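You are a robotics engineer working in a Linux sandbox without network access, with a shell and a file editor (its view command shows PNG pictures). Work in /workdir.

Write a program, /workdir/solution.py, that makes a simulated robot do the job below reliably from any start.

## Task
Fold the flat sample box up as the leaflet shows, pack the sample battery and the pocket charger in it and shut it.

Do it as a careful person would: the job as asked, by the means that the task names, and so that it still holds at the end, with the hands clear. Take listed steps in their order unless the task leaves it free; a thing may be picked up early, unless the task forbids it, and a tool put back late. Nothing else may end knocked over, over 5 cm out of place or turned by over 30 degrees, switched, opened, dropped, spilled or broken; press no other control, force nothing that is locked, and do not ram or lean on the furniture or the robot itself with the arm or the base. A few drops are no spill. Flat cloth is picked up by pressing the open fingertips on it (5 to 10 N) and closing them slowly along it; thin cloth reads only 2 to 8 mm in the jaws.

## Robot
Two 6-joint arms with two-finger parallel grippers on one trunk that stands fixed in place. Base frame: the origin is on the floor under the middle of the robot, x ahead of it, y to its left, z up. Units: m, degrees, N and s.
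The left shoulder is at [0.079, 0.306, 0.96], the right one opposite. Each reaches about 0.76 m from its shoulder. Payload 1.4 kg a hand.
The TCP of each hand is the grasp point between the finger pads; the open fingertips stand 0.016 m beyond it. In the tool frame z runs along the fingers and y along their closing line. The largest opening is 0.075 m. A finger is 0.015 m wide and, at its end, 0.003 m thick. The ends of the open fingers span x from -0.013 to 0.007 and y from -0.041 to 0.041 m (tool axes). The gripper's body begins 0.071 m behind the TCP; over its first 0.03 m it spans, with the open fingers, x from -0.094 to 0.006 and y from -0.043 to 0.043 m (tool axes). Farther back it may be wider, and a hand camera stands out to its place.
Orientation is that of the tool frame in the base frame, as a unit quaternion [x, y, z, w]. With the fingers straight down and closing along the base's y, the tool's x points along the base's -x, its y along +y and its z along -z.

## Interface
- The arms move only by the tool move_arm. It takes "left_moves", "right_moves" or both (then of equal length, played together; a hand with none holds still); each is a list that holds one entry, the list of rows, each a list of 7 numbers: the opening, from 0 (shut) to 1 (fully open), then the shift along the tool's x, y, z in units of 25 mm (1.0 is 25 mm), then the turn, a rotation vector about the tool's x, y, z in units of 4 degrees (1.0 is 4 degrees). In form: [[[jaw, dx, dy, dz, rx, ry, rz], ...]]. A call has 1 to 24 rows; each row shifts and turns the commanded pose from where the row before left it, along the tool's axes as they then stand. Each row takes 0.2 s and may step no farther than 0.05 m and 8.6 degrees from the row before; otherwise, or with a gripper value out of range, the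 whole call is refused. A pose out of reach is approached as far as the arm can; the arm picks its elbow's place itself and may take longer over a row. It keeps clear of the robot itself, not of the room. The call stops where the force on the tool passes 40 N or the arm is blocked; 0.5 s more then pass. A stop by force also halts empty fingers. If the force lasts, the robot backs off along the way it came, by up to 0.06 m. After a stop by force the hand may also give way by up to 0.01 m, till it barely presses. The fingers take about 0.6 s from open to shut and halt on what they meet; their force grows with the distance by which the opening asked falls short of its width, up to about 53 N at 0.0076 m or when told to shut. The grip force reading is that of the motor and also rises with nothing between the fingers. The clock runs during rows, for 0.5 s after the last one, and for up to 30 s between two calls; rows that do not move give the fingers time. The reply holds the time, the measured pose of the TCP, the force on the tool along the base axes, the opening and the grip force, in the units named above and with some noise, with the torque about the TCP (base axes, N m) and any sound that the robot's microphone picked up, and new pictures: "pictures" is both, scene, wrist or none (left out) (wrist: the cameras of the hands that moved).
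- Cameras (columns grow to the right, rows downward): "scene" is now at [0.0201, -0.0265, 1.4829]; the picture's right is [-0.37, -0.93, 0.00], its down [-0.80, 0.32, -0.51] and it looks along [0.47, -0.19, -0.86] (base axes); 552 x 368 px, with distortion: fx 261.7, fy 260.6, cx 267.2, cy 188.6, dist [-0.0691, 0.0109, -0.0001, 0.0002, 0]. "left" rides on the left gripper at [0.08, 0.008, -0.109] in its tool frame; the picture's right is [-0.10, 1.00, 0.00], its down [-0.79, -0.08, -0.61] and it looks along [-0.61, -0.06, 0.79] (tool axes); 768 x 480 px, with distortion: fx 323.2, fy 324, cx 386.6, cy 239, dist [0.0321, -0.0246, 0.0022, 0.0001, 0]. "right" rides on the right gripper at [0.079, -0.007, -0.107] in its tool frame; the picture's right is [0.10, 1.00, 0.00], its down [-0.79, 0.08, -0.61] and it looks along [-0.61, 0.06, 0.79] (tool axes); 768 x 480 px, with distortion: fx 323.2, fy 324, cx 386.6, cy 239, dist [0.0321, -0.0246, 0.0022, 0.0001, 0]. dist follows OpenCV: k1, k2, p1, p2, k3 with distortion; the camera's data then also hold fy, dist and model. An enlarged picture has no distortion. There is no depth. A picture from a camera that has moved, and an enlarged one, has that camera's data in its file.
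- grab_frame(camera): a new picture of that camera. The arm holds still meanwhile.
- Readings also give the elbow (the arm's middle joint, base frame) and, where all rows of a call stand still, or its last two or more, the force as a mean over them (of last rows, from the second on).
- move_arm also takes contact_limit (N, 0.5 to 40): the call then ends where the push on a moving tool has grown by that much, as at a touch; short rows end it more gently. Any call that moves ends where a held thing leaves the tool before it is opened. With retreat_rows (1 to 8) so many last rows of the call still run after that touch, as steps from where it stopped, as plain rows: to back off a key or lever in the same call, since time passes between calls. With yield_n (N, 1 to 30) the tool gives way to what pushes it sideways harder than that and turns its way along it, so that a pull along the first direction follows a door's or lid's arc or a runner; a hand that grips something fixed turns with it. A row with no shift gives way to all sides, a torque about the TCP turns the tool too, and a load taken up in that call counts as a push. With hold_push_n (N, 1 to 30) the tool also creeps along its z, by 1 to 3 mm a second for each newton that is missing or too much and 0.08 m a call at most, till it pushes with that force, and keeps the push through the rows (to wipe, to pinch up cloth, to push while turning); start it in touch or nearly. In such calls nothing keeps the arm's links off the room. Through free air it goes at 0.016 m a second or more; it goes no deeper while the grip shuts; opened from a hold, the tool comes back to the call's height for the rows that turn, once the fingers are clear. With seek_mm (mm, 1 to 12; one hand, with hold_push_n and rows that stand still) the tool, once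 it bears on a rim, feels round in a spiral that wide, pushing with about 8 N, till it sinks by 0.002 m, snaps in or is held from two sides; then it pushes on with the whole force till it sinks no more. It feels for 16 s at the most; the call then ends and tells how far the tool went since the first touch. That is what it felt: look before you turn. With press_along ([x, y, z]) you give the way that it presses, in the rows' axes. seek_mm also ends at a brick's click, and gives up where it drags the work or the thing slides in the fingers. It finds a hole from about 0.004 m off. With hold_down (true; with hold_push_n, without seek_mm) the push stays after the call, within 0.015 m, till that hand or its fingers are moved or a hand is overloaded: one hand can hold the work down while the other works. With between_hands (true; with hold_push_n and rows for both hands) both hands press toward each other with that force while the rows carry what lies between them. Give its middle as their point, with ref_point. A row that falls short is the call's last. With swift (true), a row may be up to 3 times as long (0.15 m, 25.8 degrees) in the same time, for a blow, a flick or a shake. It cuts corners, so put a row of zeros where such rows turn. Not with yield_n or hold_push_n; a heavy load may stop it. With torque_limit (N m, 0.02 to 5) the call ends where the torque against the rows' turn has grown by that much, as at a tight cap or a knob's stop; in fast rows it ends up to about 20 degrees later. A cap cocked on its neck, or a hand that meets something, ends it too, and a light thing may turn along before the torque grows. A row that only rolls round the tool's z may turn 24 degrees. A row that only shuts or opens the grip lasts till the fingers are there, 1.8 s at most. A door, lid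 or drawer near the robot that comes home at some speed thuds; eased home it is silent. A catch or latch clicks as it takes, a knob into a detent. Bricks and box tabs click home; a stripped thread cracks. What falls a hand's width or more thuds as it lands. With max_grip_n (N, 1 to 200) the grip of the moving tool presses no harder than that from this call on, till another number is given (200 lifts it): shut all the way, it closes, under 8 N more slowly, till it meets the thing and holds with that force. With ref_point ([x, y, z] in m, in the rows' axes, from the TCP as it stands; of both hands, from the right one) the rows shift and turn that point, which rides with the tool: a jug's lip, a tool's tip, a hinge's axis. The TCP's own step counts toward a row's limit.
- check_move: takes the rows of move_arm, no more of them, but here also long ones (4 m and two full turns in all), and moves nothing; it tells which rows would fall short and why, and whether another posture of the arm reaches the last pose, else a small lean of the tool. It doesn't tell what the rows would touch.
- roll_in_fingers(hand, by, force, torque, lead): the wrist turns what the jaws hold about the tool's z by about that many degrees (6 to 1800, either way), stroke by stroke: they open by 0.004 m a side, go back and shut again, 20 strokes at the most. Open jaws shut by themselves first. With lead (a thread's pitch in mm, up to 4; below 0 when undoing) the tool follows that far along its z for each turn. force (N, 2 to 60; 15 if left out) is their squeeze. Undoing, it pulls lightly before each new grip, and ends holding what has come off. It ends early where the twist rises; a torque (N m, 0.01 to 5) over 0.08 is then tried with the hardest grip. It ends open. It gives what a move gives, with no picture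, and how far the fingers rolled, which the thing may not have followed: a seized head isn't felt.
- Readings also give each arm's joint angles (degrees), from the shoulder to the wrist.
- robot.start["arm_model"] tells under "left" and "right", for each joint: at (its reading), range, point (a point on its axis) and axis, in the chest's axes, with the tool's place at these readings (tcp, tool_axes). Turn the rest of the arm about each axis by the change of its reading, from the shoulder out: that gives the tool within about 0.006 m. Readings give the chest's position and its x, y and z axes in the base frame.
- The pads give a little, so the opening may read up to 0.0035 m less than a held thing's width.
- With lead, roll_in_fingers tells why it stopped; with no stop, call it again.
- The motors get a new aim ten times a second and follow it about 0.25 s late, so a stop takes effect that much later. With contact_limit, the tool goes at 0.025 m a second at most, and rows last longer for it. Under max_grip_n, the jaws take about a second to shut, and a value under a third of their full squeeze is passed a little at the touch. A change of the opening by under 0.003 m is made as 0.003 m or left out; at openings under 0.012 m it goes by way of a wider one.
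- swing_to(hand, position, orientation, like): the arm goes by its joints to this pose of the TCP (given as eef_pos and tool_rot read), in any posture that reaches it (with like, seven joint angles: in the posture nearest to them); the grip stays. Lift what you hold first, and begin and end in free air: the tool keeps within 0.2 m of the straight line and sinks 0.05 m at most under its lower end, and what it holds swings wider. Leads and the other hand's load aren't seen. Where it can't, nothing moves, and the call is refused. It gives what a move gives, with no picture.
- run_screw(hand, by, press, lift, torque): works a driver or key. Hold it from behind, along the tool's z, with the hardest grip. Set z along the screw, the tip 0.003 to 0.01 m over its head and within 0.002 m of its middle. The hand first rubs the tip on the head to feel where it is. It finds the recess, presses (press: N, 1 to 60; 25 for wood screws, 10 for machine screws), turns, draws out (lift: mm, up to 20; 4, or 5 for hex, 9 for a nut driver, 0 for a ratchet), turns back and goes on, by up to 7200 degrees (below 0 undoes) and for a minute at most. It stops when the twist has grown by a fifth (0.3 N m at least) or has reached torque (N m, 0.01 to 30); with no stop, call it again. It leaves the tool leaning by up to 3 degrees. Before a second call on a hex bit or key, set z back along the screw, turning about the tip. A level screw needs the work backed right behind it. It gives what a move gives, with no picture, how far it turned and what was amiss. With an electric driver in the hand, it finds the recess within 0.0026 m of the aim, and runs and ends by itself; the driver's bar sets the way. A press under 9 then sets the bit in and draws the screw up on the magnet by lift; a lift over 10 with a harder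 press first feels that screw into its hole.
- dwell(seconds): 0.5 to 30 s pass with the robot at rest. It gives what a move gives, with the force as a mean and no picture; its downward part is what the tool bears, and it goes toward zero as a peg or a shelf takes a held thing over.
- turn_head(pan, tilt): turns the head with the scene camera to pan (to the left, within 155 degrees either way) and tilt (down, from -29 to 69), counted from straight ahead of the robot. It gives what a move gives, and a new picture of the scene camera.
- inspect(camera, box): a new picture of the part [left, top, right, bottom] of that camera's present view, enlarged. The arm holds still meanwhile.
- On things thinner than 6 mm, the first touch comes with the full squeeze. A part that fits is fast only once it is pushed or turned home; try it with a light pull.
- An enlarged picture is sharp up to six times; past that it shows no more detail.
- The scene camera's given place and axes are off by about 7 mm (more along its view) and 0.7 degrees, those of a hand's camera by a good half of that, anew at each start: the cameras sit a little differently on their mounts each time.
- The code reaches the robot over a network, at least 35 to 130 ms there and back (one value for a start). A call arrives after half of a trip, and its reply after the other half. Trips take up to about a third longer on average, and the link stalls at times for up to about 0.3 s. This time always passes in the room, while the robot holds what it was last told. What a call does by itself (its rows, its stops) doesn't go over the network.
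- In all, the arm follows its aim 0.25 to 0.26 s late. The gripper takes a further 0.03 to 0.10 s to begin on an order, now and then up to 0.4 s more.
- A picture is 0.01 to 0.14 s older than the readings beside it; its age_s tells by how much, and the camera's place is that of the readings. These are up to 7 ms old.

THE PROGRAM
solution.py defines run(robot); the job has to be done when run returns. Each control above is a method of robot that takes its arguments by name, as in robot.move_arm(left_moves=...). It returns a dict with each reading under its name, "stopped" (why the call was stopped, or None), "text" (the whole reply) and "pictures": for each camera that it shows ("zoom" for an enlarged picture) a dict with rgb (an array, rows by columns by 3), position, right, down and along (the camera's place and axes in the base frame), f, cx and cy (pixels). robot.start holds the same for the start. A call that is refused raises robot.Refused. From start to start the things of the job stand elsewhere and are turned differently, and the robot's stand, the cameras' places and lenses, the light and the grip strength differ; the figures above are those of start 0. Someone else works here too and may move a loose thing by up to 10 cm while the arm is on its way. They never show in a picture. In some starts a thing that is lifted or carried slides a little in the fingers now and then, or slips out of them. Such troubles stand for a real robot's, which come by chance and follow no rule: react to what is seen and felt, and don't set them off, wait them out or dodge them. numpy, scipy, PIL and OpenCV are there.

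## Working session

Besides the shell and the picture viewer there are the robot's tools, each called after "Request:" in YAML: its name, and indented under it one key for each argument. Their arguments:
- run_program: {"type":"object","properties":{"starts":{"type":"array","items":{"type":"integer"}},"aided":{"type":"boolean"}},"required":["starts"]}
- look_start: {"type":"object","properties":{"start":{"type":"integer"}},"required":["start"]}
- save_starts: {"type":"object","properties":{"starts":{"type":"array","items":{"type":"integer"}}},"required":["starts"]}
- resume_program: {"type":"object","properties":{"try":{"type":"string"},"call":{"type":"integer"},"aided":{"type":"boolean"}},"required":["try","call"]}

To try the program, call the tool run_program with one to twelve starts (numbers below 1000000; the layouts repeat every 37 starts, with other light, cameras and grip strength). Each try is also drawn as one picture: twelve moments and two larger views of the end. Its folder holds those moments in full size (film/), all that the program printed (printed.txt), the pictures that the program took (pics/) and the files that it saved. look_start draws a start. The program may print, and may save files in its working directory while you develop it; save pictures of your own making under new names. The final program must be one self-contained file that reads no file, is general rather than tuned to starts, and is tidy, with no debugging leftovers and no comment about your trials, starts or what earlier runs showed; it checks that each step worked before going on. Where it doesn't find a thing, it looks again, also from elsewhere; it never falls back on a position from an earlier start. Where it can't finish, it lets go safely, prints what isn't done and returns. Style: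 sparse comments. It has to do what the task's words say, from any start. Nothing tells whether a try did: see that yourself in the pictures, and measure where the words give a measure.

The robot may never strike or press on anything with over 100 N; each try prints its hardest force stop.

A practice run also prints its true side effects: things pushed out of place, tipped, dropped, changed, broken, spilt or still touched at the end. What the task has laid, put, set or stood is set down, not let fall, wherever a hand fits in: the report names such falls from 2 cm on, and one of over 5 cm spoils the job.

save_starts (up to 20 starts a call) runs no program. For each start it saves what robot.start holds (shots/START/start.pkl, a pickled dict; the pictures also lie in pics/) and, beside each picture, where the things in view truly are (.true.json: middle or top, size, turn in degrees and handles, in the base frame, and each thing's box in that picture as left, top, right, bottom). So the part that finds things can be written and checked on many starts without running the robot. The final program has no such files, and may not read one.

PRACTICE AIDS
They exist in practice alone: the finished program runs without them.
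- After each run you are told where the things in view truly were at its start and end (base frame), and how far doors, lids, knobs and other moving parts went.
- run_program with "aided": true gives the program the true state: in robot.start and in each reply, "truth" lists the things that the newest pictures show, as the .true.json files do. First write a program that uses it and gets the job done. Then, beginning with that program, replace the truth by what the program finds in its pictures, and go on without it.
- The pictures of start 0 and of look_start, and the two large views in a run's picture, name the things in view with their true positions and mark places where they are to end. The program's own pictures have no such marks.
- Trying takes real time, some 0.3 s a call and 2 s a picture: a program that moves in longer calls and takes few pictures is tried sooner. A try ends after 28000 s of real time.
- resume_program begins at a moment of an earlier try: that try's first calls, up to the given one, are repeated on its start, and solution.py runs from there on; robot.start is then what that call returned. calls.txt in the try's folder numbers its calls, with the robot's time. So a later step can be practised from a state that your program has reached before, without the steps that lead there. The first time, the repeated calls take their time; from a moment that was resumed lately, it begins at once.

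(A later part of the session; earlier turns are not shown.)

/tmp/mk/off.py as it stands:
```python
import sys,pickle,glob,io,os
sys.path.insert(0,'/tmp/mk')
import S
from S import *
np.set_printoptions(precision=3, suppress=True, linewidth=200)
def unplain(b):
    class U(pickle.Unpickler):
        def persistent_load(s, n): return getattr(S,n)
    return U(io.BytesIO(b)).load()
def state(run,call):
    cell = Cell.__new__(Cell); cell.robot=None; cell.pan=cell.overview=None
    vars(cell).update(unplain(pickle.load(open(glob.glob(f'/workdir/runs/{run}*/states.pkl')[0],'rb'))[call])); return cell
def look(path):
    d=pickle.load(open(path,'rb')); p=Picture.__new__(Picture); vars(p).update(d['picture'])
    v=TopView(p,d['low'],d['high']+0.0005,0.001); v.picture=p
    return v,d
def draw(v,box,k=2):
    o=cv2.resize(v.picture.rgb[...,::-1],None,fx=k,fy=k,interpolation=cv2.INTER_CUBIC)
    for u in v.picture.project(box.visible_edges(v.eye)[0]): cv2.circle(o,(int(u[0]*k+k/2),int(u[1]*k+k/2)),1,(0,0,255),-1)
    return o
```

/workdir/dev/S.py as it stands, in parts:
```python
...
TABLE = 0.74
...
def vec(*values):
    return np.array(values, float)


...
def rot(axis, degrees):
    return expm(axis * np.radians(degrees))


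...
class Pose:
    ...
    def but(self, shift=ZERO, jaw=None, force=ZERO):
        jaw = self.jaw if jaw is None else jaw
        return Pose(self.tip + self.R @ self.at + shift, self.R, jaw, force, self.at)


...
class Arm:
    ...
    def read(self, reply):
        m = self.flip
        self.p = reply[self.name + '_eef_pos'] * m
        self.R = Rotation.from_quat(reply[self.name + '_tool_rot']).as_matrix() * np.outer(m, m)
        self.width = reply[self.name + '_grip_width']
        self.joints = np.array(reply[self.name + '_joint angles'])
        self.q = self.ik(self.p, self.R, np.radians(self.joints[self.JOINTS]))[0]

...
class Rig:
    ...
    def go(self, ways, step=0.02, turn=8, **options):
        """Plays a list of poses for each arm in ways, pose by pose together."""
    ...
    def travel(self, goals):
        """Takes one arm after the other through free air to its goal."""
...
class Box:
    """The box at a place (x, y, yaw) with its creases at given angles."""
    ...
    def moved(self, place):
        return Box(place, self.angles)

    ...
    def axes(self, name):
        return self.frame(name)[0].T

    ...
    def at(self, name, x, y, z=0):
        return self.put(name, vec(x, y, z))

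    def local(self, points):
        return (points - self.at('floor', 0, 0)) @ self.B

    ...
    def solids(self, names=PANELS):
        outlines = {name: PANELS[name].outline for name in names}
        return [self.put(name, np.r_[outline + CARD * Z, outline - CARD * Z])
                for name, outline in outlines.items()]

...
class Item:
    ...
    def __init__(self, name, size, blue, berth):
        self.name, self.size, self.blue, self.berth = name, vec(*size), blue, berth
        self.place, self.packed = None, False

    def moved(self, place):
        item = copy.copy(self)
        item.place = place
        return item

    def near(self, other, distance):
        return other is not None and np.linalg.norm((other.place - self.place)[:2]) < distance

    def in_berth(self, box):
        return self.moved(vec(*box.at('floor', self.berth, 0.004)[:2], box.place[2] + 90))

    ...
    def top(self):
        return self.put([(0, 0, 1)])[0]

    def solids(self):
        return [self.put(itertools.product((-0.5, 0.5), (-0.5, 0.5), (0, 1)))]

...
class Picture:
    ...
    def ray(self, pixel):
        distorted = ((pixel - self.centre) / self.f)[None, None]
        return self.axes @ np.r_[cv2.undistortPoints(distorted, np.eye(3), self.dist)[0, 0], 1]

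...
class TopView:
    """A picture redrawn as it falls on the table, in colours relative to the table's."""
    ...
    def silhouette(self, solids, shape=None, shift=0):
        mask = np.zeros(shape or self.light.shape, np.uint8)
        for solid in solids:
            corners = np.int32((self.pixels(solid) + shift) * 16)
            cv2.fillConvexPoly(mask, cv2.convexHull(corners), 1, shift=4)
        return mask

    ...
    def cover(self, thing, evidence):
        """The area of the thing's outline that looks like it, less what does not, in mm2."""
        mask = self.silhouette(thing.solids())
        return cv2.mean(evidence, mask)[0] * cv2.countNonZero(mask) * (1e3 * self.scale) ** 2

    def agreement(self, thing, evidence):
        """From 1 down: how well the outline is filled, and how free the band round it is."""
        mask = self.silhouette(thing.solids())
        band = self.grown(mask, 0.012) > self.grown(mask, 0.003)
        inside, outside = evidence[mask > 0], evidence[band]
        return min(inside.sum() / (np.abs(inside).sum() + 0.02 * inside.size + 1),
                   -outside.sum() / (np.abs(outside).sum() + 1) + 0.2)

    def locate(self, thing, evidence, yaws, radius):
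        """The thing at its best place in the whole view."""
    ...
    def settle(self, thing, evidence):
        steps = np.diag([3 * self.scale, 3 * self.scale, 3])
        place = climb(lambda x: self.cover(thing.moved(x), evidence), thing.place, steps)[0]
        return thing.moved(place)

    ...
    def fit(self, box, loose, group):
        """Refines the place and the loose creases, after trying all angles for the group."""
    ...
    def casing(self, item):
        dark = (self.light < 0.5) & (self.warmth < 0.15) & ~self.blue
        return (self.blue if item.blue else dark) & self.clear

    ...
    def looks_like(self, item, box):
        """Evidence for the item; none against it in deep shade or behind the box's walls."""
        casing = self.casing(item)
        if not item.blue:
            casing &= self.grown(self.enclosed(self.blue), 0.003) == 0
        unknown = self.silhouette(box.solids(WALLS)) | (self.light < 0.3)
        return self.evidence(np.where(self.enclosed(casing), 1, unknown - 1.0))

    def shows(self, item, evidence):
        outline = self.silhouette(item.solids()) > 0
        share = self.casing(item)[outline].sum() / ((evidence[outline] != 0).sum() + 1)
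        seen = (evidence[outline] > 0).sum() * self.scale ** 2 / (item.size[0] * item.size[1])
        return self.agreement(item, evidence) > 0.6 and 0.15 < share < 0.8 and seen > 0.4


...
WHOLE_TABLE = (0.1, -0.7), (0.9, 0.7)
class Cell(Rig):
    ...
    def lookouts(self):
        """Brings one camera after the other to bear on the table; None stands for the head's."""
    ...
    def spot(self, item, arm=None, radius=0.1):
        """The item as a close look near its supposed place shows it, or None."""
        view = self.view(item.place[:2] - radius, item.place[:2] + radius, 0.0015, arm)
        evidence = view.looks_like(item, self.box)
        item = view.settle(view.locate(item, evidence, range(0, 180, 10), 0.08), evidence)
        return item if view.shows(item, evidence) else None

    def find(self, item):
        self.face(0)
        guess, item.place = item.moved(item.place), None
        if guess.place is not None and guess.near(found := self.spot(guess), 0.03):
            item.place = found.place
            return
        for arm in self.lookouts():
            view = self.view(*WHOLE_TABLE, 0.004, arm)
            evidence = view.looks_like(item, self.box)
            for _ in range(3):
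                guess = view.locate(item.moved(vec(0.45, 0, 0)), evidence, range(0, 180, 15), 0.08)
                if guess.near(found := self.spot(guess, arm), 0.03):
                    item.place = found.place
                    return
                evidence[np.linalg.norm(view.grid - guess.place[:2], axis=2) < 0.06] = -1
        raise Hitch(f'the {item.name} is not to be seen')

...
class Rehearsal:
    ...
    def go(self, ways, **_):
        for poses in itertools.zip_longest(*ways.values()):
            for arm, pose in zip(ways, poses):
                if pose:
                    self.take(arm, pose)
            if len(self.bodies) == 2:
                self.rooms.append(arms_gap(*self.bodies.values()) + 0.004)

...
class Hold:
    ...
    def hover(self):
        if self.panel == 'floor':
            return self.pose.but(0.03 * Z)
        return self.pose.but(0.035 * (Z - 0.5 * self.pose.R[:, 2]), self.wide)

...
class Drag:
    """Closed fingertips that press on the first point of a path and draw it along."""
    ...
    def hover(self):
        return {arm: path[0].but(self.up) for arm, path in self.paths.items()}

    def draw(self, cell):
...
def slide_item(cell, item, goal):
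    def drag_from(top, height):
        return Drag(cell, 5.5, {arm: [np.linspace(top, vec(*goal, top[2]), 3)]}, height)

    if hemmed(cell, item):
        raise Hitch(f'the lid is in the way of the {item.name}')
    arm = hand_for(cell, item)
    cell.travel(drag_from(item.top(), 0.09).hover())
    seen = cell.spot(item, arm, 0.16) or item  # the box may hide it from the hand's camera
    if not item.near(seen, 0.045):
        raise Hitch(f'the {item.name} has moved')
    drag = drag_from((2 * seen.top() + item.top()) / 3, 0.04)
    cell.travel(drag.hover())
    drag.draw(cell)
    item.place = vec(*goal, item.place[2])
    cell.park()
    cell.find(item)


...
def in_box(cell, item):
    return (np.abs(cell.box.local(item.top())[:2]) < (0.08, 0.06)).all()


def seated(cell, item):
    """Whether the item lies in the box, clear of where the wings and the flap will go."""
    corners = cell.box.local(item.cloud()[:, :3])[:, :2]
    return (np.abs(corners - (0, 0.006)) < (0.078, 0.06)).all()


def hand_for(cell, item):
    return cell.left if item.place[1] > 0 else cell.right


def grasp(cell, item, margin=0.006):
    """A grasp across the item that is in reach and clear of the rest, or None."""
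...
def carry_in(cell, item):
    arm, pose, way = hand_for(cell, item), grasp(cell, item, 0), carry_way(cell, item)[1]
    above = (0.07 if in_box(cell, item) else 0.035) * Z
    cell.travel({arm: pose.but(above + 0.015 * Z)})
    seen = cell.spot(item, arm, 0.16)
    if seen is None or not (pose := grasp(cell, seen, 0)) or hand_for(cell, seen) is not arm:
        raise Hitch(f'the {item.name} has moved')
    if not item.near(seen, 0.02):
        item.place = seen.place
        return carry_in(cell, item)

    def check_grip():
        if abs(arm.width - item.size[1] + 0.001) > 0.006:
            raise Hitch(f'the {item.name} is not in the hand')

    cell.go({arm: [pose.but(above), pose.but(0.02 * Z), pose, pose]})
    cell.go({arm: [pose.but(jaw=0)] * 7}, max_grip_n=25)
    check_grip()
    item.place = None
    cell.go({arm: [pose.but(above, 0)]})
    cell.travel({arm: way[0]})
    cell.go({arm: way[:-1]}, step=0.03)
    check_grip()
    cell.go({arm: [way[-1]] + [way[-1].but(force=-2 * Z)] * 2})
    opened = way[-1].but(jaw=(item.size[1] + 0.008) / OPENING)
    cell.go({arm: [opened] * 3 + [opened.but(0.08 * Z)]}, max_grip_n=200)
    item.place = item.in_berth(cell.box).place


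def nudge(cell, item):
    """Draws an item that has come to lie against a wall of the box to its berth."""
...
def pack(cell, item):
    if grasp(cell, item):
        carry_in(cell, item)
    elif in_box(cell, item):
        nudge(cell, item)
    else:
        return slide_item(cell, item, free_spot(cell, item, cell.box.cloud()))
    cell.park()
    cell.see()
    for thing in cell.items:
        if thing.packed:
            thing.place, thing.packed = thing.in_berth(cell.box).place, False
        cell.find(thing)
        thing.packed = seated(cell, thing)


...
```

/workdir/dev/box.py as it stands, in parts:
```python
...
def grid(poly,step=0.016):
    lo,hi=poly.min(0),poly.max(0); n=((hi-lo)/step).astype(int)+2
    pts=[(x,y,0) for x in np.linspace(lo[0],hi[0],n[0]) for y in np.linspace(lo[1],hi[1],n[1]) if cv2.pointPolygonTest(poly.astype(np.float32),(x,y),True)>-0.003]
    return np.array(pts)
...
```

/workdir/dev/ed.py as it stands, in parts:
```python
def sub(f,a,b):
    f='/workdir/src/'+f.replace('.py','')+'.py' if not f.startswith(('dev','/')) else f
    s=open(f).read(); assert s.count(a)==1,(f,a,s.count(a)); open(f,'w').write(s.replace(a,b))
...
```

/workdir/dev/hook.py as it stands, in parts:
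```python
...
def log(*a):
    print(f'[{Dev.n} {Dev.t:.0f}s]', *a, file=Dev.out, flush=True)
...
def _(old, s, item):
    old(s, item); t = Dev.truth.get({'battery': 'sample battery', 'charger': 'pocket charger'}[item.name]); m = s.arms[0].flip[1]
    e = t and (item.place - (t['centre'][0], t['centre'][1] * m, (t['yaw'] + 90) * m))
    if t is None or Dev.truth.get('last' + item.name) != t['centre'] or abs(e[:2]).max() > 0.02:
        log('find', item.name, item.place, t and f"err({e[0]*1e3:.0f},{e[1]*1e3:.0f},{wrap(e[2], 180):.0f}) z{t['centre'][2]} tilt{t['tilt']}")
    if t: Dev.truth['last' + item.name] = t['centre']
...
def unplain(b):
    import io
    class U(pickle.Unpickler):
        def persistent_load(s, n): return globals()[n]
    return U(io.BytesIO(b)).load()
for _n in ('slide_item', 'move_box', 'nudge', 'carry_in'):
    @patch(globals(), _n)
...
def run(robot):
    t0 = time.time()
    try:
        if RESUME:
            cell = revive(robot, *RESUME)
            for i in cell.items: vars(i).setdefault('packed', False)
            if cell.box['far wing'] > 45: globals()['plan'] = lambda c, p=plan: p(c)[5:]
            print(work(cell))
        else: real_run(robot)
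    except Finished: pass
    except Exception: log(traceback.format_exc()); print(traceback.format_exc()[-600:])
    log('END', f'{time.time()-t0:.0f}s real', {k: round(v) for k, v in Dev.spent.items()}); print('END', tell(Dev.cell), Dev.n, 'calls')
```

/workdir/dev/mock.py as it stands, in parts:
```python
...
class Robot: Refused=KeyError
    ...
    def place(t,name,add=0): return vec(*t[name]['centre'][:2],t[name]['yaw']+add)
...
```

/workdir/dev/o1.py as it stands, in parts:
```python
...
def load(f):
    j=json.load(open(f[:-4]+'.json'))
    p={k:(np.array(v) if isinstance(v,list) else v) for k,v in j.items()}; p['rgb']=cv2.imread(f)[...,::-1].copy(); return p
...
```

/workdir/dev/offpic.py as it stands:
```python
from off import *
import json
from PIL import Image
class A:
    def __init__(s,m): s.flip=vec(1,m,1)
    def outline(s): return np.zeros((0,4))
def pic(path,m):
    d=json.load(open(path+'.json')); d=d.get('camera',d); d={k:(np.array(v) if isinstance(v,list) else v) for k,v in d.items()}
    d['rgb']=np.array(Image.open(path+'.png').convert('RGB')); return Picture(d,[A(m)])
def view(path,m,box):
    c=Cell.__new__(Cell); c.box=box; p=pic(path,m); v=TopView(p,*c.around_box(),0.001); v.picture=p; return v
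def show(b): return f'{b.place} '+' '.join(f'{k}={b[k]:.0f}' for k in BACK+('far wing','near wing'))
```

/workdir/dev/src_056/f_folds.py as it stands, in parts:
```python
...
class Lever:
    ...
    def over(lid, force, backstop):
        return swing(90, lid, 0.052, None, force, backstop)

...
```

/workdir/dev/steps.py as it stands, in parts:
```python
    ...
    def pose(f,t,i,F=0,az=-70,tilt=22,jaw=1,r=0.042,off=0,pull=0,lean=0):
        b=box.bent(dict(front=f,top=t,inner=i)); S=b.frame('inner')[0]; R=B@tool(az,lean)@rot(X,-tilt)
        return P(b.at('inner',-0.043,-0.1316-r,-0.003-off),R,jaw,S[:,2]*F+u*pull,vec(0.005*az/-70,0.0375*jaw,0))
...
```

View /workdir/pics/s.png

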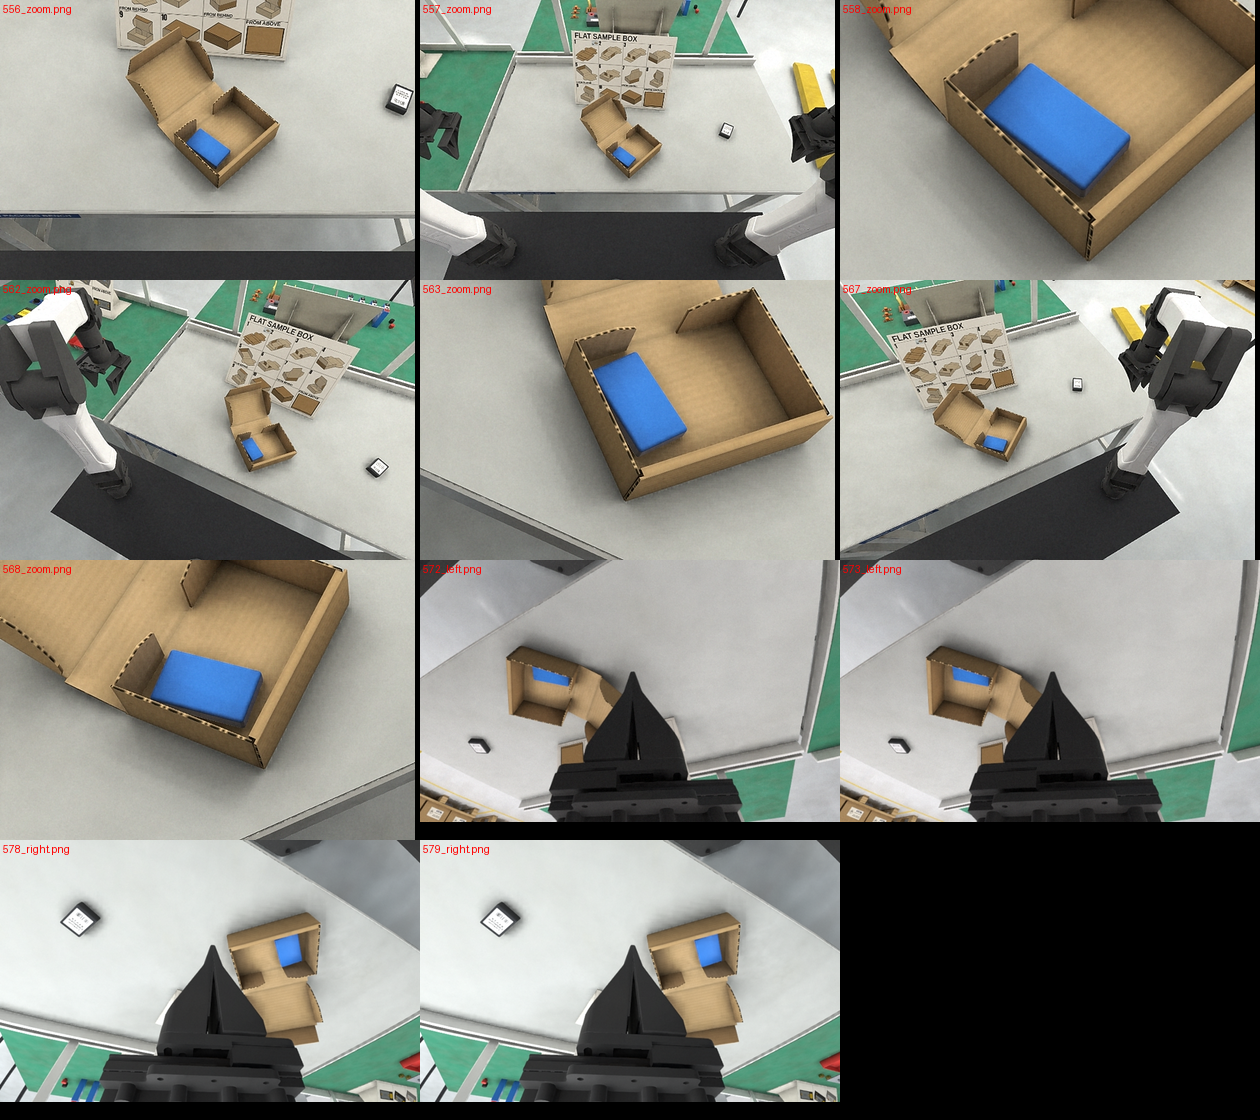

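```bash
cd /workdir && for d in runs/086_start*; do grep -hE "DROP|STOPPED|find |nudge|slide_item|carry_in" $d/log.txt | awk '/DROP|STOPPED/{p=1} p' | cut -c1-110 | sed "s|^|${d#runs/086_start} |"; done | grep -A3 -E "DROP.*0\.0[5-9][0-9]*\]" | grep -v "^--" | cut -c1-120 | head -120
```

```text
152 [588 1326s] DROP charger [ 0.036 -0.068  0.077]
152 [588 1326s] HITCH ('injected drop',) carry_in:1919
153 [403 963s] DROP battery [-0.151  0.286  0.034]
153 [403 963s] HITCH ('injected drop',) carry_in:1919
159 [470 1116s] DROP battery [-0.151  0.003  0.052]
159 [470 1116s] HITCH ('injected drop',) carry_in:1919
159 [479 1125s] find battery [  0.421   0.131 172.25 ] err(0,8,2) z0.748 tilt0
159 [480 1125s] slide_item battery [0.424 0.176]
162 [488 1153s] DROP battery [-0.061  0.005  0.078]
162 [488 1153s] HITCH ('injected drop',) carry_in:1919
162 [502 1165s] find battery [ 0.435  0.019 23.75 ] err(19,5,72) z0.768 tilt90
165 [463 1105s] DROP battery [-0.337  0.217  0.032]
165 [553 1264s] DROP charger [0.15  0.006 0.072]
165 [553 1264s] HITCH ('injected drop',) carry_in:1919
165 [562 1274s] find charger [ 0.491 -0.18  14.   ] err(7,7,-2) z0.749 tilt0
165 [562 1274s] slide_item charger [ 0.496 -0.244]
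166 [575 1295s] DROP charger [ 0.036 -0.04   0.077]
166 [575 1295s] HITCH ('injected drop',) carry_in:1919
166 [584 1304s] find charger [ 0.438 -0.077 89.625] err(-14,-3,-0) z0.752 tilt0
166 [594 1324s] find charger [  0.434  -0.063 100.   ] err(-13,-3,-3) z0.752 tilt0
169 [494 1110s] DROP battery [-0.068  0.006  0.078]
169 [494 1110s] HITCH ('injected drop',) carry_in:1919
173 [501 1189s] DROP battery [-0.283  0.134  0.031]
173 [501 1189s] HITCH ('injected drop',) carry_in:1919
173 [578 1305s] DROP charger [0.15  0.003 0.069]
173 [578 1305s] HITCH ('injected drop',) carry_in:1919
173 [587 1314s] find charger [ 0.456 -0.182 20.   ] err(2,0,-1) z0.749 tilt0
173 [587 1314s] slide_item charger [ 0.496 -0.244]
```

```bash
cd /workdir && cat src/b_rig.py; sed -n 1,75p src/f_folds.py
```

```text
def arms_gap(body, other):
    return min(gap(body[0], other[0]) - 0.004, gap(body[1], other[1]) - 0.01)


def room(body, other, obstacles):
    """How far an arm is from the other arm, the trunk and the obstacles."""
    return min(arms_gap(body, other), trunk_gap(body[1]) - 0.01,
               gap(body[0][SOLID], obstacles) + 0.005)


class Rig:
    """Moves the arms through true poses. Left and right swap when the world is mirrored."""

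    def __init__(self, robot):
        self.robot, self.clicks = robot, 0
        self.left, self.right = self.arms = [Arm(robot.start, name) for name in HANDS]

    def obstacles(self):
        return np.zeros((1, 4))

    def other(self, arm):
        return self.right if arm is self.left else self.left

    def call(self, control, **arguments):
        try:
            reply = getattr(self.robot, control)(**arguments)
        except self.robot.Refused as refusal:
            raise Hitch(str(refusal))
        if 'left_eef_pos' in reply:
            for arm in self.arms:
                arm.read(reply)
        self.clicks += str(reply.get('heard')).count('click')
        return reply

    def wait(self, seconds):
        self.call('dwell', seconds=seconds)

    def legs(self, arm, way, q=None):
        jaw = arm.jaw
        for pose in way:
            q, miss = arm.solve(pose.tip, pose.R, q)
            if miss > 0.02:
                raise Hitch('a pose is out of reach')
            jaw = jaw if pose.jaw is None else pose.jaw
            yield q, arm.loaded(q, pose), jaw

    def rows(self, ways, step, turn):
        """The rows of each arm, each with the aim and command that it leaves behind."""
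        length = max(map(len, ways.values()))
        legs = [self.legs(arm, way + way[-1:] * (length - len(way)), arm.aim)
                for arm, way in ways.items()]
        rows, now = {arm: [] for arm in ways}, {arm: arm.command for arm in ways}
        for leg in zip(*legs):
            moves = {}
            for arm, (q, command, jaw) in zip(ways, leg):
                (p, R), (goal, S) = now[arm], arm.fk(command)[:2]
                moves[arm] = q, jaw, goal - p, logm(R.T @ S)
            count = 1 + int(max(max(np.linalg.norm(shift) / step,
                                    np.degrees(np.linalg.norm(spin)) / turn)
                                for _, _, shift, spin in moves.values()))
            for arm, (q, jaw, shift, spin) in moves.items():
                for _ in range(count):
                    p, R = now[arm]
                    row = np.r_[jaw, R.T @ shift * arm.flip / 0.025 / count,
                                np.degrees(spin) * arm.flip * arm.flip[1] / 4 / count]
                    now[arm] = p + shift / count, R @ expm(spin / count)
                    rows[arm].append((row.tolist(), q, now[arm]))
        return rows

    def go(self, ways, step=0.02, turn=8, **options):
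        """Plays a list of poses for each arm in ways, pose by pose together."""
        rows = self.rows(ways, step, turn)
        for first in range(0, max(map(len, rows.values())), 24):
            played = {arm: rows[arm][first:first + 24] for arm in rows}
            moves = {arm.name + '_moves': [[row for row, *_ in played[arm]]] for arm in rows}
            reply = self.call('move_arm', **moves, **options)
            trouble = None
            for arm in rows:
                row, arm.aim, arm.command = played[arm][-1]
                arm.jaw = row[0]
                short = [reply[key] for key in reply if key.startswith(arm.name + ' hand')]
                if short or reply['stopped']:
                    arm.aim, arm.command = arm.q, (arm.p, arm.R)
                    trouble = reply['stopped'] or short[0]
            if trouble:
                raise Hitch(trouble)

    def arrive(self, goals):
        """Leads the commands on till the fingertips have been drawn level with their goals."""
        leads = dict.fromkeys(goals, ZERO)
        for _ in range(4):
            lags = {arm: arm.lag(pose) * [1, 1, 0] for arm, pose in goals.items()}
            if max(map(np.linalg.norm, lags.values())) < 0.002:
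                break
            leads = {arm: leads[arm] + lags[arm].clip(-0.012, 0.012) for arm in goals}
            self.go({arm: [pose.but(leads[arm], force=pose.force)] * 2
                     for arm, pose in goals.items()})

    def track(self, ways, patience=1, ignored=ZERO):
        """Plays the poses one by one, with extra force where the fingers lag; gives that force."""
        extra = dict.fromkeys(ways, ZERO)
        for poses in zip(*ways.values()):
            goals = dict(zip(ways, poses))
            for _ in range(patience):
                self.go({arm: [pose.but(force=pose.force + extra[arm])]
                         for arm, pose in goals.items()}, **GENTLY)
                lags = [lag - (lag @ ignored) * ignored for lag in map(Arm.lag, ways, poses)]
                for arm, lag in zip(ways, lags):
                    extra[arm] = np.clip(extra[arm] + 200 * lag, -5, 5)
                if np.abs(lags).max() < 0.005:
                    break
        return extra

    def expect(self, arm, pose):
        if np.linalg.norm(arm.lag(pose)) > 0.016:
            raise Hitch('the fingers are off their mark')

    def route(self, arm, goal, jaw):
        """A path of the joints to goal, with detours where the direct one is tight."""
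        other, obstacles, random = self.other(arm), self.obstacles(), np.random.default_rng(0)
        other = other.body(other.aim, other.jaw)

        def space(q):
            body = arm.body(q, jaw)
            lowest = (body[0][SOLID, 2] - body[0][SOLID, 3]).min()
            return min(room(body, other, obstacles), lowest - TABLE + 0.005, 0.1 * (q[2] - BENT))

        def shifted(q, shift):
            tip, R = arm.real(q)
            return arm.solve(tip + shift, R, q)[0]

        def astray(q):
            return shifted(q, random.normal(vec(0, 0.04 * arm.side, 0.06), 0.04))

        def detours():
            yield []
            for up in np.outer((0.04, 0.08, 0.12, 0.16), Z):
                for shares in ((0.5,), (0.3, 0.85), (0.15, 0.7), (0, 1)):
                    yield [shifted(arm.aim + u * (goal - arm.aim), up) for u in shares]
            for _ in range(60):
                a, b = astray(arm.aim), astray(goal)
                yield [a, b]
                yield [a, np.clip(random.normal(astray((a + b) / 2), 0.15), *arm.limits), b]

        def points(via, step):
            path = [arm.aim, *via, goal]
            return [a + (b - a) * u for a, b in zip(path, path[1:]) for u in
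                    np.linspace(0, 1, int(np.abs(b - a) @ [5, 5, 4, 2.5, 2, 1] / step) + 2)[1:]]

        ends = [(arm.real(q)[0], space(q)) for q in (arm.aim, goal)]
        best, best_slack = [], -1
        for via in detours():
            slack = 1
            for q in points(via, 0.25)[:-1]:
                tip = arm.real(q)[0]
                wanted = min(there + 0.15 * np.linalg.norm(tip - end) for end, there in ends)
                slack = min(slack, space(q) - min(0.025, wanted - 0.002))
                if slack < best_slack:
                    break
            if slack > best_slack:
                best, best_slack = via, slack
            if slack >= 0:
                break
        return points(best, 0.8)

    def travel(self, goals):
        """Takes one arm after the other through free air to its goal."""
        for arm, pose in goals.items():
            q, miss = arm.solve(pose.tip, pose.R)
            if miss > 0.02:
                raise Hitch('a pose is out of reach')
            jaw = arm.jaw if pose.jaw is None else pose.jaw
            path = self.route(arm, q, max(jaw, arm.jaw))
            self.go({arm: [Pose(*arm.real(q), jaw) for q in path]}, step=0.048, turn=8.5)

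    def park(self):
        if any(arm.gripping() for arm in self.arms):
            raise Hitch('something is caught between the fingers')
        for arm in sorted(self.arms, key=lambda arm: -arm.p[2]):
            rest = vec(0.27, 0.5 * arm.side, 0.96)
            if np.linalg.norm(arm.real()[0] - rest) > 0.05:
                self.travel({arm: Pose(rest, tool(0))})

    def reset_commands(self):
        """Makes the robot's commanded poses the ones that are kept here."""
        for arm in self.arms:
            arm.aim, arm.command = arm.q, arm.fk(arm.q)[:2]
            p, R = arm.command
            orientation = Rotation.from_matrix(R * np.outer(arm.flip, arm.flip)).as_quat()
            self.call('swing_to', hand=arm.name, position=(p * arm.flip).tolist(),
                      orientation=orientation.tolist(), like=arm.joints.tolist())

    def set_down(self, arm):
        tip, R = arm.real()
        for z in np.arange(tip[2], TABLE - 0.015, -0.01):
            self.go({arm: [Pose(vec(*tip[:2], z), R)]})
            if arm.felt()[2] < -5:
                break

    def let_go(self):
        """Sets down and opens what is gripped, and backs low hands off along their fingers."""
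        for arm in sorted(self.arms, key=lambda arm: -arm.p[2]):
            if arm.laden():
                with contextlib.suppress(Hitch):
                    self.set_down(arm)
            tip, R = arm.real()
            if tip[2] < TABLE + 0.2 or arm.gripping():
                jaw = min(1, arm.width / OPENING + 0.25) if arm.width > 0.001 else 0
                here, back = Pose(tip, R, jaw), -0.04 * R[:, 2]
                ways = [[here.but(shift)] for shift in (back, back + 0.03 * Z)
                        if arm.solve(tip + shift, R, arm.q)[0][2] > BENT]
                arm.aim = arm.q
                for way in [[Pose(tip, R), here, here, here]] + ways:
                    with contextlib.suppress(Hitch):
                        self.go({arm: way}, max_grip_n=200)
class Hold:
    """A hand that keeps the box in place, by pressing on its floor or by gripping a side."""

    def __init__(self, cell, arm, panel, point, R, box=None):
        self.cell, self.arm, self.panel, box = cell, arm, panel, box or cell.box
        self.pose = Pose(box.at('floor', *point), box.B @ R, 0)
        self.wide = 0 if panel == 'floor' else 0.5 if box[panel] > 73 else 0.85

    def make_room(self, work, shapes):
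        """Varies the pose to keep clear of the other hand's work and of the box in these shapes."""
        if isinstance(self.cell, Rehearsal):
            return
        arm, other, B, start = self.arm, self.cell.other(self.arm), self.cell.box.B, self.pose
        bodies = [other.body(q, jaw, command) for q, command, jaw in self.cell.legs(other, work)]
        bodies = [np.concatenate(balls) for balls in zip(*bodies)]
        names = [name for name in PANELS if name not in ('floor', self.panel)]
        obstacles = np.concatenate([box.cloud(names) for box in shapes] + [self.cell.table.wall])
        seed = arm.solve(start.tip, start.R)[0]

        def varied(x):
            shift, turn = B[:, :2] @ x[:2] / 100, expm(B @ x[2:] / 8)
            return Pose(start.tip + shift, turn @ start.R, 0, -10 * Z)

        def score(x):
            pose = varied(x)
            q, miss = arm.solve(pose.tip, pose.R, seed)
            command = arm.loaded(q, pose)
            space = room(arm.body(q, 0, command), bodies, obstacles)
            return min(space, 0.015, arm.slack(q, command)) - miss - 0.0004 * x @ x

        freedom = np.eye(5) if self.panel == 'floor' else np.eye(5)[1:3]
        self.pose = varied(climb(score, np.zeros(5), freedom, 2)[0]).but()

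    def hover(self):
        if self.panel == 'floor':
            return self.pose.but(0.03 * Z)
        return self.pose.but(0.035 * (Z - 0.5 * self.pose.R[:, 2]), self.wide)

    def pressed(self, press, pull=ZERO):
        return self.pose.but(force=pull - press * Z)

    def land(self, press):
        pose = self.pose
        if self.panel == 'floor':
            way = [pose.but(0.02 * Z), pose.but(0.01 * Z), pose, pose]
        else:
            way = [pose.but(jaw=self.wide), pose.but(jaw=0.2), pose.but(jaw=0.2), pose, pose, pose]
        self.cell.go({self.arm: way + [self.pressed(press / 3), self.pressed(press)]})

    def leave(self):
        opened = self.pose.but(jaw=self.wide)
        self.cell.go({self.arm: [self.pose, self.pose, opened, opened, self.hover()]})


def side_hold(cell, sx, box=None):
    return Hold(cell, cell.right, part('side', sx), (0.0865 * sx, -0.021, 0.04), tool(90, 43), box)


def floor_hold(cell, x, y, R):
    return Hold(cell, cell.left, 'floor', (x, y, CARD), R)


class Lever:
    """The pad of an open hand's outer finger, which wedges up the free edge of a flat panel."""

    def __init__(self, box, outward, azimuth, rim):
        self.u, self.B, self.azimuth, self.rim = box.B @ outward, box.B, azimuth, rim
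        self.along = box.B @ rot(Z, azimuth) @ X

    def pad(self, point, force=ZERO, corner=-1, rock=-2, yaw=9, ramp=6, jaw=1):
        u = self.u
        lean = rot(cross(u, Z), -ramp) @ rot(cross(u, self.along), yaw)
        R = lean @ self.B @ tool(self.azimuth, rock)
        at = vec(0.0075 * corner, jaw * OPENING / 2 * np.sign(u @ R[:, 1]), 0)
        return Pose(point, R, jaw, force, at)
```

```bash
cd /workdir && cat dev/off.py dev/ed.py; cat build; cat runs/086_start162/pics/550_zoom.json | head -c 600; dev/lg 086_start166 570 620 | cut -c1-160
```

```text
import sys,pickle,glob,io,os
sys.path.insert(0,'/workdir/dev')
import S
from S import *
np.set_printoptions(precision=3, suppress=True, linewidth=200)
def unplain(b):
    class U(pickle.Unpickler):
        def persistent_load(s, n): return getattr(S,n)
    return U(io.BytesIO(b)).load()
def state(run,call):
    cell = Cell.__new__(Cell); cell.robot=None; cell.pan=cell.overview=None
    vars(cell).update(unplain(pickle.load(open(sorted(glob.glob(f'/workdir/runs/{run}*/states.pkl'),key=len)[0],'rb'))[call])); return cell
def look(path):
    d=pickle.load(open(path,'rb')); p=Picture.__new__(Picture); vars(p).update(d['picture'])
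    v=TopView(p,d['low'],d['high']+0.0005,0.001); v.picture=p
    return v,d
def draw(v,box,k=2):
    o=cv2.resize(v.picture.rgb[...,::-1],None,fx=k,fy=k,interpolation=cv2.INTER_CUBIC)
    for u in v.picture.project(box.visible_edges(v.eye)[0]): cv2.circle(o,(int(u[0]*k+k/2),int(u[1]*k+k/2)),1,(0,0,255),-1)
    return o
def sub(f,a,b):
    f='/workdir/src/'+f.replace('.py','')+'.py' if not f.startswith(('dev','/')) else f
    s=open(f).read(); assert s.count(a)==1,(f,a,s.count(a)); open(f,'w').write(s.replace(a,b))
def swap(f,name,new):
    import re
    f='/workdir/src/'+f.replace('.py','')+'.py'; s=open(f).read()
    m=re.search(r'^( *)(def|class) '+name+r'\b.*?(?=\n\n\1?\S|\n\n\n|\Z)',s,re.S|re.M); ind=m.group(1)
    e=re.compile(r'\n\n+(?= {0,%d}\S)|\n*\Z'%len(ind)).search(s,m.start()); open(f,'w').write(s[:m.start()]+new.strip('\n')+s[e.start():])
#!/bin/bash
# ./build [hook]: solution.py from src/ (+ a practice hook)
cd /workdir; python3 - "$@" <<'P'
import glob,sys
s='\n\n'.join(open(f).read() for f in sorted(glob.glob('src/*.py')))
open('dev/S.py','w').write(s)
if len(sys.argv)>1: s+='\n\n'+open('dev/hook.py').read()+'\n'+sys.argv[1].replace('\\n','\n')+'\n'
open('solution.py','w').write(s)
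P
{"position": [0.0248, -0.0, 1.4826], "right": [-0.0001, -1.0, 0.0], "down": [-0.8657, 0.0001, -0.5005], "along": [0.5005, 0.0, -0.8657], "f": 1796.7, "cx": 329.1, "cy": 163.4, "age_s": 0.029}
   [575 1295s] DROP charger [ 0.036 -0.04   0.077]
   [575 1295s] HITCH ('injected drop',) carry_in:1919
   [582 1304s] agreement 0.86 > 0.425 -0.054 0 err(-15,1,0.8) TRAY BE bk~28 lid=13 flap=62(est 53) W+~89 W-=90
[582 1304s] ===== packing the charger
   [584 1304s] find charger [ 0.438 -0.077 89.625] err(-14,-3,-0) z0.752 tilt0
   [584 1304s] move_box [ 0.4   -0.048 12.5  ] > 0.416 -0.046 13 err(-15,3,-0.5) TRAY BE bk~28 lid=13 flap=62(est 53) W+=90 W-=90
   [594 1324s] find charger [  0.434  -0.063 100.   ] err(-13,-3,-3) z0.752 tilt0
   [594 1324s] carry_in charger > 0.416 -0.046 13 err(-15,3,-0.5) TRAY BE bk~28 lid=13 flap=62(est 53) W+=90 W-=90
   [606 1346s] find battery [  0.366  -0.05  102.625] err(-14,-1,-0) z0.751 tilt0
   [607 1346s] find charger [  0.434  -0.034 103.   ] err(-15,-0,0) z0.752 tilt0 > 0.416 -0.046 13 err(-15,3,-0.5) TRAY BE bk~28 lid=13 flap=62(est 53) W+=90 W-
[608 1346s] ===== tucking the flap in
   [608 1346s] move_box [ 0.385 -0.048  0.   ] > 0.402 -0.051 0 err(-14,1,0.0) TRAY BE bk~28 lid=13 flap=62(est 53) W+~89 W-=90
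```

```bash
cd /workdir && cat > dev/z10.py <<'E'
from offpic import *
import re
from multiprocessing import Pool
def job(d):
    lines=[l.split() for l in open(d+'/calls.txt')]
    calls=[int(l[0]) for l in lines if re.search('inspect|grab_frame|turn_head',' '.join(l))]
    pics=sorted((f for f in glob.glob(d+'/pics/*.png') if not os.path.basename(f).startswith('000')),key=lambda f:int(os.path.basename(f).split('_')[0]))
    m=dict(zip(calls,pics)); states=pickle.load(open(d+'/states.pkl','rb')); looks={int(f[-8:-4]):f for f in glob.glob(d+'/look*.pkl')}
    out=[]; log=open(d+'/log.txt').read()
    first=int(re.search(r'\[(\d+) \d+s\] ===== packing',log).group(1)); end=re.search(r'\[(\d+) \d+s\] ===== tucking',log); end=int(end.group(1))+3 if end else first+130
    for c in calls:
        if c<first or c>end or 'zoom' not in m[c]: continue
        f=json.load(open(m[c][:-4]+'.json'))['f']
        if f<1300: continue
        st=unplain(states[max(k for k in states if k<=c)]); lk=pickle.load(open(looks[max(k for k in looks if k<=c)],'rb')); box=Box(*lk['after'])
        p=pic(m[c][:-4],st['arms'][0].flip[1]); (shift,turn),axes=st['head_error'],p.axes; p=p.moved(axes@shift,axes@turn@axes.T)
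        r=p.ray(p.size/2.); mid=(p.position+r*(TABLE-p.position[2])/r[2])[:2]
        v=TopView(p,mid-.1,mid+.1,.0015)
        for it in st['items']:
            it=it.moved(vec(*mid,0)); ev=v.looks_like(it,box)
            if (ev>0).sum()*2.25<1000: continue
            res=[]
            for size in (it.size,it.size[[0,2,1]]):
                a=it.moved(it.place); a.size=size; a=v.settle(v.locate(a,ev,range(0,180,10),.08),ev)
                o=v.silhouette(a.solids())>0; share=v.casing(a)[o].sum()/((ev[o]!=0).sum()+1)
                res.append((v.cover(a,ev),v.agreement(a,ev),share,a))
            if max(res[0][1],res[1][1])>.5: out.append((res[1][0]-res[0][0],f"{d[5:]} {c} {it.name} loc {box.local(res[0][3].top())[:2]} flat {res[0][0]:.0f} {res[0][1]:.2f} {res[0][2]:.2f} edge {res[1][0]:.0f} {res[1][1]:.2f} {res[1][2]:.2f}"))
    return out
if __name__=='__main__':
    R=sorted(sum(Pool(8).map(job,sorted(glob.glob('runs/08[56]_start*'))),[]))[::-1]
    print(len(R))
    for d,t in R[:60]: print(f'{d:5.0f}',t)
E
./build; nproc; time python3 -c "import sys; sys.path.insert(0,'dev'); exec(open('dev/z10.py').read())"
```

```text
2
448
 1118 086_start161 453 charger loc [-0.087 -0.003] flat -436 -0.20 0.35 edge 682 0.74 0.80
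  961 086_start161 464 charger loc [-0.086 -0.007] flat -70 -0.03 0.39 edge 891 0.81 0.74
  884 085_start140 453 charger loc [-0.08 -0.01] flat -380 -0.25 0.46 edge 504 0.82 1.16
  814 086_start152 497 charger loc [-0.079  0.006] flat -176 -0.10 0.51 edge 639 0.88 0.87
  778 085_start135 490 charger loc [-0.078  0.015] flat -121 -0.08 0.59 edge 657 0.91 0.97
  763 086_start166 547 charger loc [-0.079 -0.005] flat -272 -0.18 0.50 edge 490 0.72 0.95
  758 086_start157 490 charger loc [-0.079  0.009] flat -74 -0.04 0.53 edge 684 0.82 0.92
  749 085_start139 441 charger loc [-0.073 -0.03 ] flat -288 -0.20 0.41 edge 461 0.63 0.84
  720 085_start211 431 charger loc [-0.08   0.018] flat -202 -0.14 0.44 edge 518 0.72 0.81
  711 085_start133 472 charger loc [-0.082  0.005] flat -122 -0.07 0.54 edge 590 0.73 0.80
  693 086_start155 431 charger loc [-0.073  0.033] flat -63 -0.04 0.41 edge 630 0.77 0.82
  632 086_start153 454 charger loc [-0.078 -0.005] flat -25 -0.02 0.61 edge 608 0.78 0.88
  610 086_start152 539 charger loc [-0.078  0.004] flat 112 0.07 0.65 edge 722 0.92 0.97
  587 086_start152 526 charger loc [-0.082  0.003] flat 169 0.10 0.62 edge 756 0.93 0.98
  569 086_start152 524 charger loc [-0.078 -0.001] flat 182 0.11 0.62 edge 752 0.93 1.08
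  522 086_start161 531 charger loc [-0.078  0.011] flat 198 0.12 0.60 edge 720 0.92 1.00
  515 086_start152 515 charger loc [-0.074 -0.035] flat 14 0.01 0.59 edge 529 0.70 0.79
  490 086_start161 466 charger loc [-0.081 -0.024] flat 313 0.19 0.48 edge 803 0.71 0.71
  482 085_start148 421 charger loc [-0.06  -0.049] flat -124 -0.09 0.54 edge 358 0.61 0.75
  457 086_start161 550 charger loc [-0.081 -0.001] flat 164 0.11 0.64 edge 621 0.82 0.88
  430 085_start134 420 charger loc [-0.077  0.009] flat 216 0.15 0.66 edge 646 0.87 0.96
  412 086_start155 454 charger loc [-0.08  -0.007] flat 374 0.25 0.70 edge 785 0.87 0.87
  412 085_start118 446 charger loc [-0.079  0.003] flat 225 0.15 0.73 edge 637 0.81 0.89
  392 086_start165 528 charger loc [-0.06 -0.05] flat -52 -0.04 0.54 edge 340 0.82 0.75
  362 086_start161 480 charger loc [ 0.136 -0.464] flat 1928 0.69 0.78 edge 2290 0.77 0.78
  360 086_start173 550 charger loc [-0.05  -0.053] flat 54 0.05 0.60 edge 414 0.79 0.81
  358 086_start162 514 charger loc [-0.069  0.012] flat 830 0.45 0.82 edge 1188 0.90 0.99
  355 086_start161 507 charger loc [-0.11  -0.449] flat 1915 0.70 0.78 edge 2270 0.79 0.79
  351 085_start132 444 charger loc [-0.073 -0.035] flat 99 0.07 0.55 edge 450 0.58 0.73
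  349 086_start161 518 charger loc [-0.173 -0.448] flat 1926 0.70 0.78 edge 2275 0.80 0.77
  338 085_start136 468 charger loc [-0.064 -0.05 ] flat 65 0.04 0.58 edge 403 0.85 0.77
  328 086_start161 491 battery loc [-0.013 -0.365] flat 727 0.35 0.40 edge 1055 0.75 0.51
  306 085_start127 449 charger loc [-0.075  0.003] flat 349 0.25 0.74 edge 655 0.86 0.94
  295 086_start162 574 charger loc [-0.068  0.013] flat 963 0.52 0.85 edge 1258 0.84 0.99
  290 086_start162 544 charger loc [-0.069  0.013] flat 950 0.51 0.85 edge 1240 0.89 0.99
  263 086_start161 551 charger loc [-0.08  0.  ] flat 378 0.24 0.70 edge 641 0.83 0.85
  261 086_start162 498 charger loc [-0.664  0.322] flat 2207 0.75 0.93 edge 2468 0.88 0.97
  259 086_start162 515 charger loc [0.003 0.737] flat 2331 0.75 0.92 edge 2590 0.85 0.96
  257 086_start161 490 charger loc [-0.109 -0.453] flat 1672 0.76 0.75 edge 1928 0.82 0.75
  254 086_start162 520 charger loc [0.025 0.73 ] flat 3447 0.53 0.94 edge 3701 0.73 0.95
  171 086_start153 394 charger loc [-0.234  0.323] flat 1838 0.51 0.83 edge 2009 0.70 0.75
  171 085_start140 469 charger loc [0.036 0.007] flat 2891 0.81 0.33 edge 3062 0.91 0.34
  146 086_start153 384 charger loc [-0.23   0.348] flat 1737 0.56 0.90 edge 1883 0.75 0.78
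  117 086_start153 491 charger loc [0.036 0.002] flat 2950 0.87 0.34 edge 3067 0.94 0.35
  113 086_start166 497 charger loc [-0.254  0.209] flat 1793 0.77 1.00 edge 1906 0.76 1.00
  110 086_start166 533 charger loc [-0.259  0.215] flat 1793 0.77 1.00 edge 1904 0.75 1.00
  106 086_start166 507 charger loc [-0.258  0.216] flat 1568 0.81 1.00 edge 1674 0.80 1.00
   99 086_start159 461 charger loc [-0.231 -0.077] flat 1661 0.53 0.63 edge 1760 0.55 0.64
   58 086_start153 514 charger loc [0.037 0.001] flat 2936 0.86 0.34 edge 2995 0.92 0.34
   54 086_start162 512 charger loc [-0.071  0.014] flat 1192 0.95 1.08 edge 1246 0.96 1.13
   50 086_start159 479 charger loc [-0.226 -0.083] flat 2547 0.31 0.93 edge 2596 0.55 0.93
   49 086_start155 441 charger loc [-0.073  0.016] flat 695 0.88 0.86 edge 745 0.88 0.86
   47 086_start153 501 charger loc [0.036 0.002] flat 2988 0.90 0.35 edge 3035 0.94 0.35
   45 086_start153 474 charger loc [0.036 0.003] flat 2968 0.86 0.35 edge 3013 0.95 0.34
   38 086_start153 513 charger loc [0.038 0.001] flat 2603 0.89 0.31 edge 2642 0.92 0.31
   18 085_start118 418 battery loc [0.133 0.341] flat 5026 0.86 0.46 edge 5044 0.91 0.47
   16 086_start155 395 battery loc [0.029 0.364] flat 5020 0.86 0.46 edge 5035 0.91 0.47
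   -0 086_start162 512 battery loc [-0.053  0.007] flat 1845 0.95 0.92 edge 1845 0.94 0.90
   -2 086_start169 505 charger loc [-0.464  0.625] flat 1186 0.97 1.00 edge 1184 0.97 1.00
   -2 086_start159 560 charger loc [0.036 0.002] flat 3262 0.88 0.41 edge 3260 0.94 0.41
real	0m25.170s
user	0m47.201s
sys	0m0.629s
```

```bash
cd /workdir && cat > /tmp/e.py <<'E'
import sys; sys.path.insert(0,'/workdir/dev')
from ed import *
sub('c_box','''        self.place, self.packed = None, False
''','''        self.place, self.lifted, self.fallen, self.packed = None, False, False, False
''')
sub('c_box','''    def near(self, other, distance):''','''    def postures(self):
        """Flat, and after a fall also on its edge."""
        flat, on_edge = copy.copy(self), copy.copy(self)
        flat.size = np.sort(self.size)[::-1]
        on_edge.size = flat.size[[0, 2, 1]]
        return [flat, on_edge] if self.fallen else [flat]

    def on_edge(self):
        return self.size[2] > self.size[1]

    def near(self, other, distance):''')
sub('d_sight','''        outline = self.silhouette(item.solids()) > 0
        share = self.casing(item)[outline].sum() / ((evidence[outline] != 0).sum() + 1)
        seen = (evidence[outline] > 0).sum() * self.scale ** 2 / (item.size[0] * item.size[1])
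        return self.agreement(item, evidence) > 0.6 and 0.15 < share < 0.8 and seen > 0.4
''','''        """Whether the item is there. Its label has to show unless it may have turned over."""
        outline = self.silhouette(item.solids()) > 0
        share = self.casing(item)[outline].sum() / ((evidence[outline] != 0).sum() + 1)
        seen = (evidence[outline] > 0).sum() * self.scale ** 2 / item.size[0] / item.size[1:].max()
        coloured = share > 0.15 and (share < 0.8 or item.lifted)
        return coloured and seen > 0.4 and self.agreement(item, evidence) > 0.6
''')
sub('e_cell','''        item = view.settle(view.locate(item, evidence, range(0, 180, 10), 0.08), evidence)
        return item if view.shows(item, evidence) else None
''','''        fits = [view.settle(view.locate(posture, evidence, range(0, 180, 10), 0.08), evidence)
                for posture in item.postures()]
        item = max(fits, key=lambda fit: view.cover(fit, evidence) - 250 * fit.on_edge())
        return item if view.shows(item, evidence) else None
''')
sub('e_cell','''            item.place = found.place
            return
        for arm in self.lookouts():
            view = self.view(*WHOLE_TABLE, 0.004, arm)
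            evidence = view.looks_like(item, self.box)
''','''            item.place, item.size = found.place, found.size
            return
        item.fallen = item.lifted
        for arm in self.lookouts():
            view = self.view(*WHOLE_TABLE, 0.004, arm)
            evidence = view.looks_like(item, self.box)
            evidence[view.grid[..., 0] < (self.table.edge if self.table else 0)] = -1
''')
sub('e_cell','''                    item.place = found.place
''','''                    item.place, item.size = found.place, found.size
''')
sub('g_job','''    seen = cell.spot(item, arm, 0.16)
    if seen is None or''','''    seen = cell.spot(item, arm, 0.16)
    if seen and seen.on_edge():
        return topple(cell, seen)
    if seen is None or''')
sub('g_job','''    item.place = None
    cell.go({arm: [pose.but(above, 0)]})''','''    item.place, item.lifted = None, True
    cell.go({arm: [pose.but(above, 0)]})''')
sub('g_job','''    item.place = item.in_berth(cell.box).place


def nudge''','''    item.place, item.fallen = item.in_berth(cell.box).place, False


def topple(cell, item):
    """Lays an item that has come to stand on its edge flat again, toward the open side."""
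    top, across = item.top(), rot(Z, item.place[2]) @ Y
    if (across @ (cell.box.at('floor', 0, 0) - top) > 0) != in_box(cell, item):
        across = -across
    path = top + np.outer((-0.003, 0.02, 0.045), across)
    drag = Drag(cell, 4, {hand_for(cell, item): [path]})
    cell.travel(drag.hover())
    drag.draw(cell)


def nudge''')
sub('g_job','''    if grasp(cell, item):
        carry_in(cell, item)
    elif in_box''','''    if item.on_edge():
        return topple(cell, item)
    if grasp(cell, item):
        carry_in(cell, item)
    elif in_box''')
sub('g_job','''        thing.packed = seated(cell, thing)
''','''        thing.packed = seated(cell, thing) and not (thing.fallen and grasp(cell, thing))
''')
sub('dev/hook.py',"for i in cell.items: vars(i).setdefault('packed', False)","for i in cell.items: vars(i).setdefault('packed', False); vars(i).setdefault('lifted', i.packed or i.place is None); vars(i).setdefault('fallen', False)")
sub('dev/hook.py',"('slide_item', 'move_box', 'nudge', 'carry_in')","('slide_item', 'move_box', 'nudge', 'carry_in', 'topple')")
sub('dev/hook.py',"log('find', item.name, item.place, t and","log('find', item.name, item.place, 'EDGE' * int(item.on_edge()) + 'F' * item.fallen, t and")
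E
python3 /tmp/e.py && ./build "RESUME=('086_start162',495)" && awk 'length>100' dev/S.py
```

```text
(no output)
```

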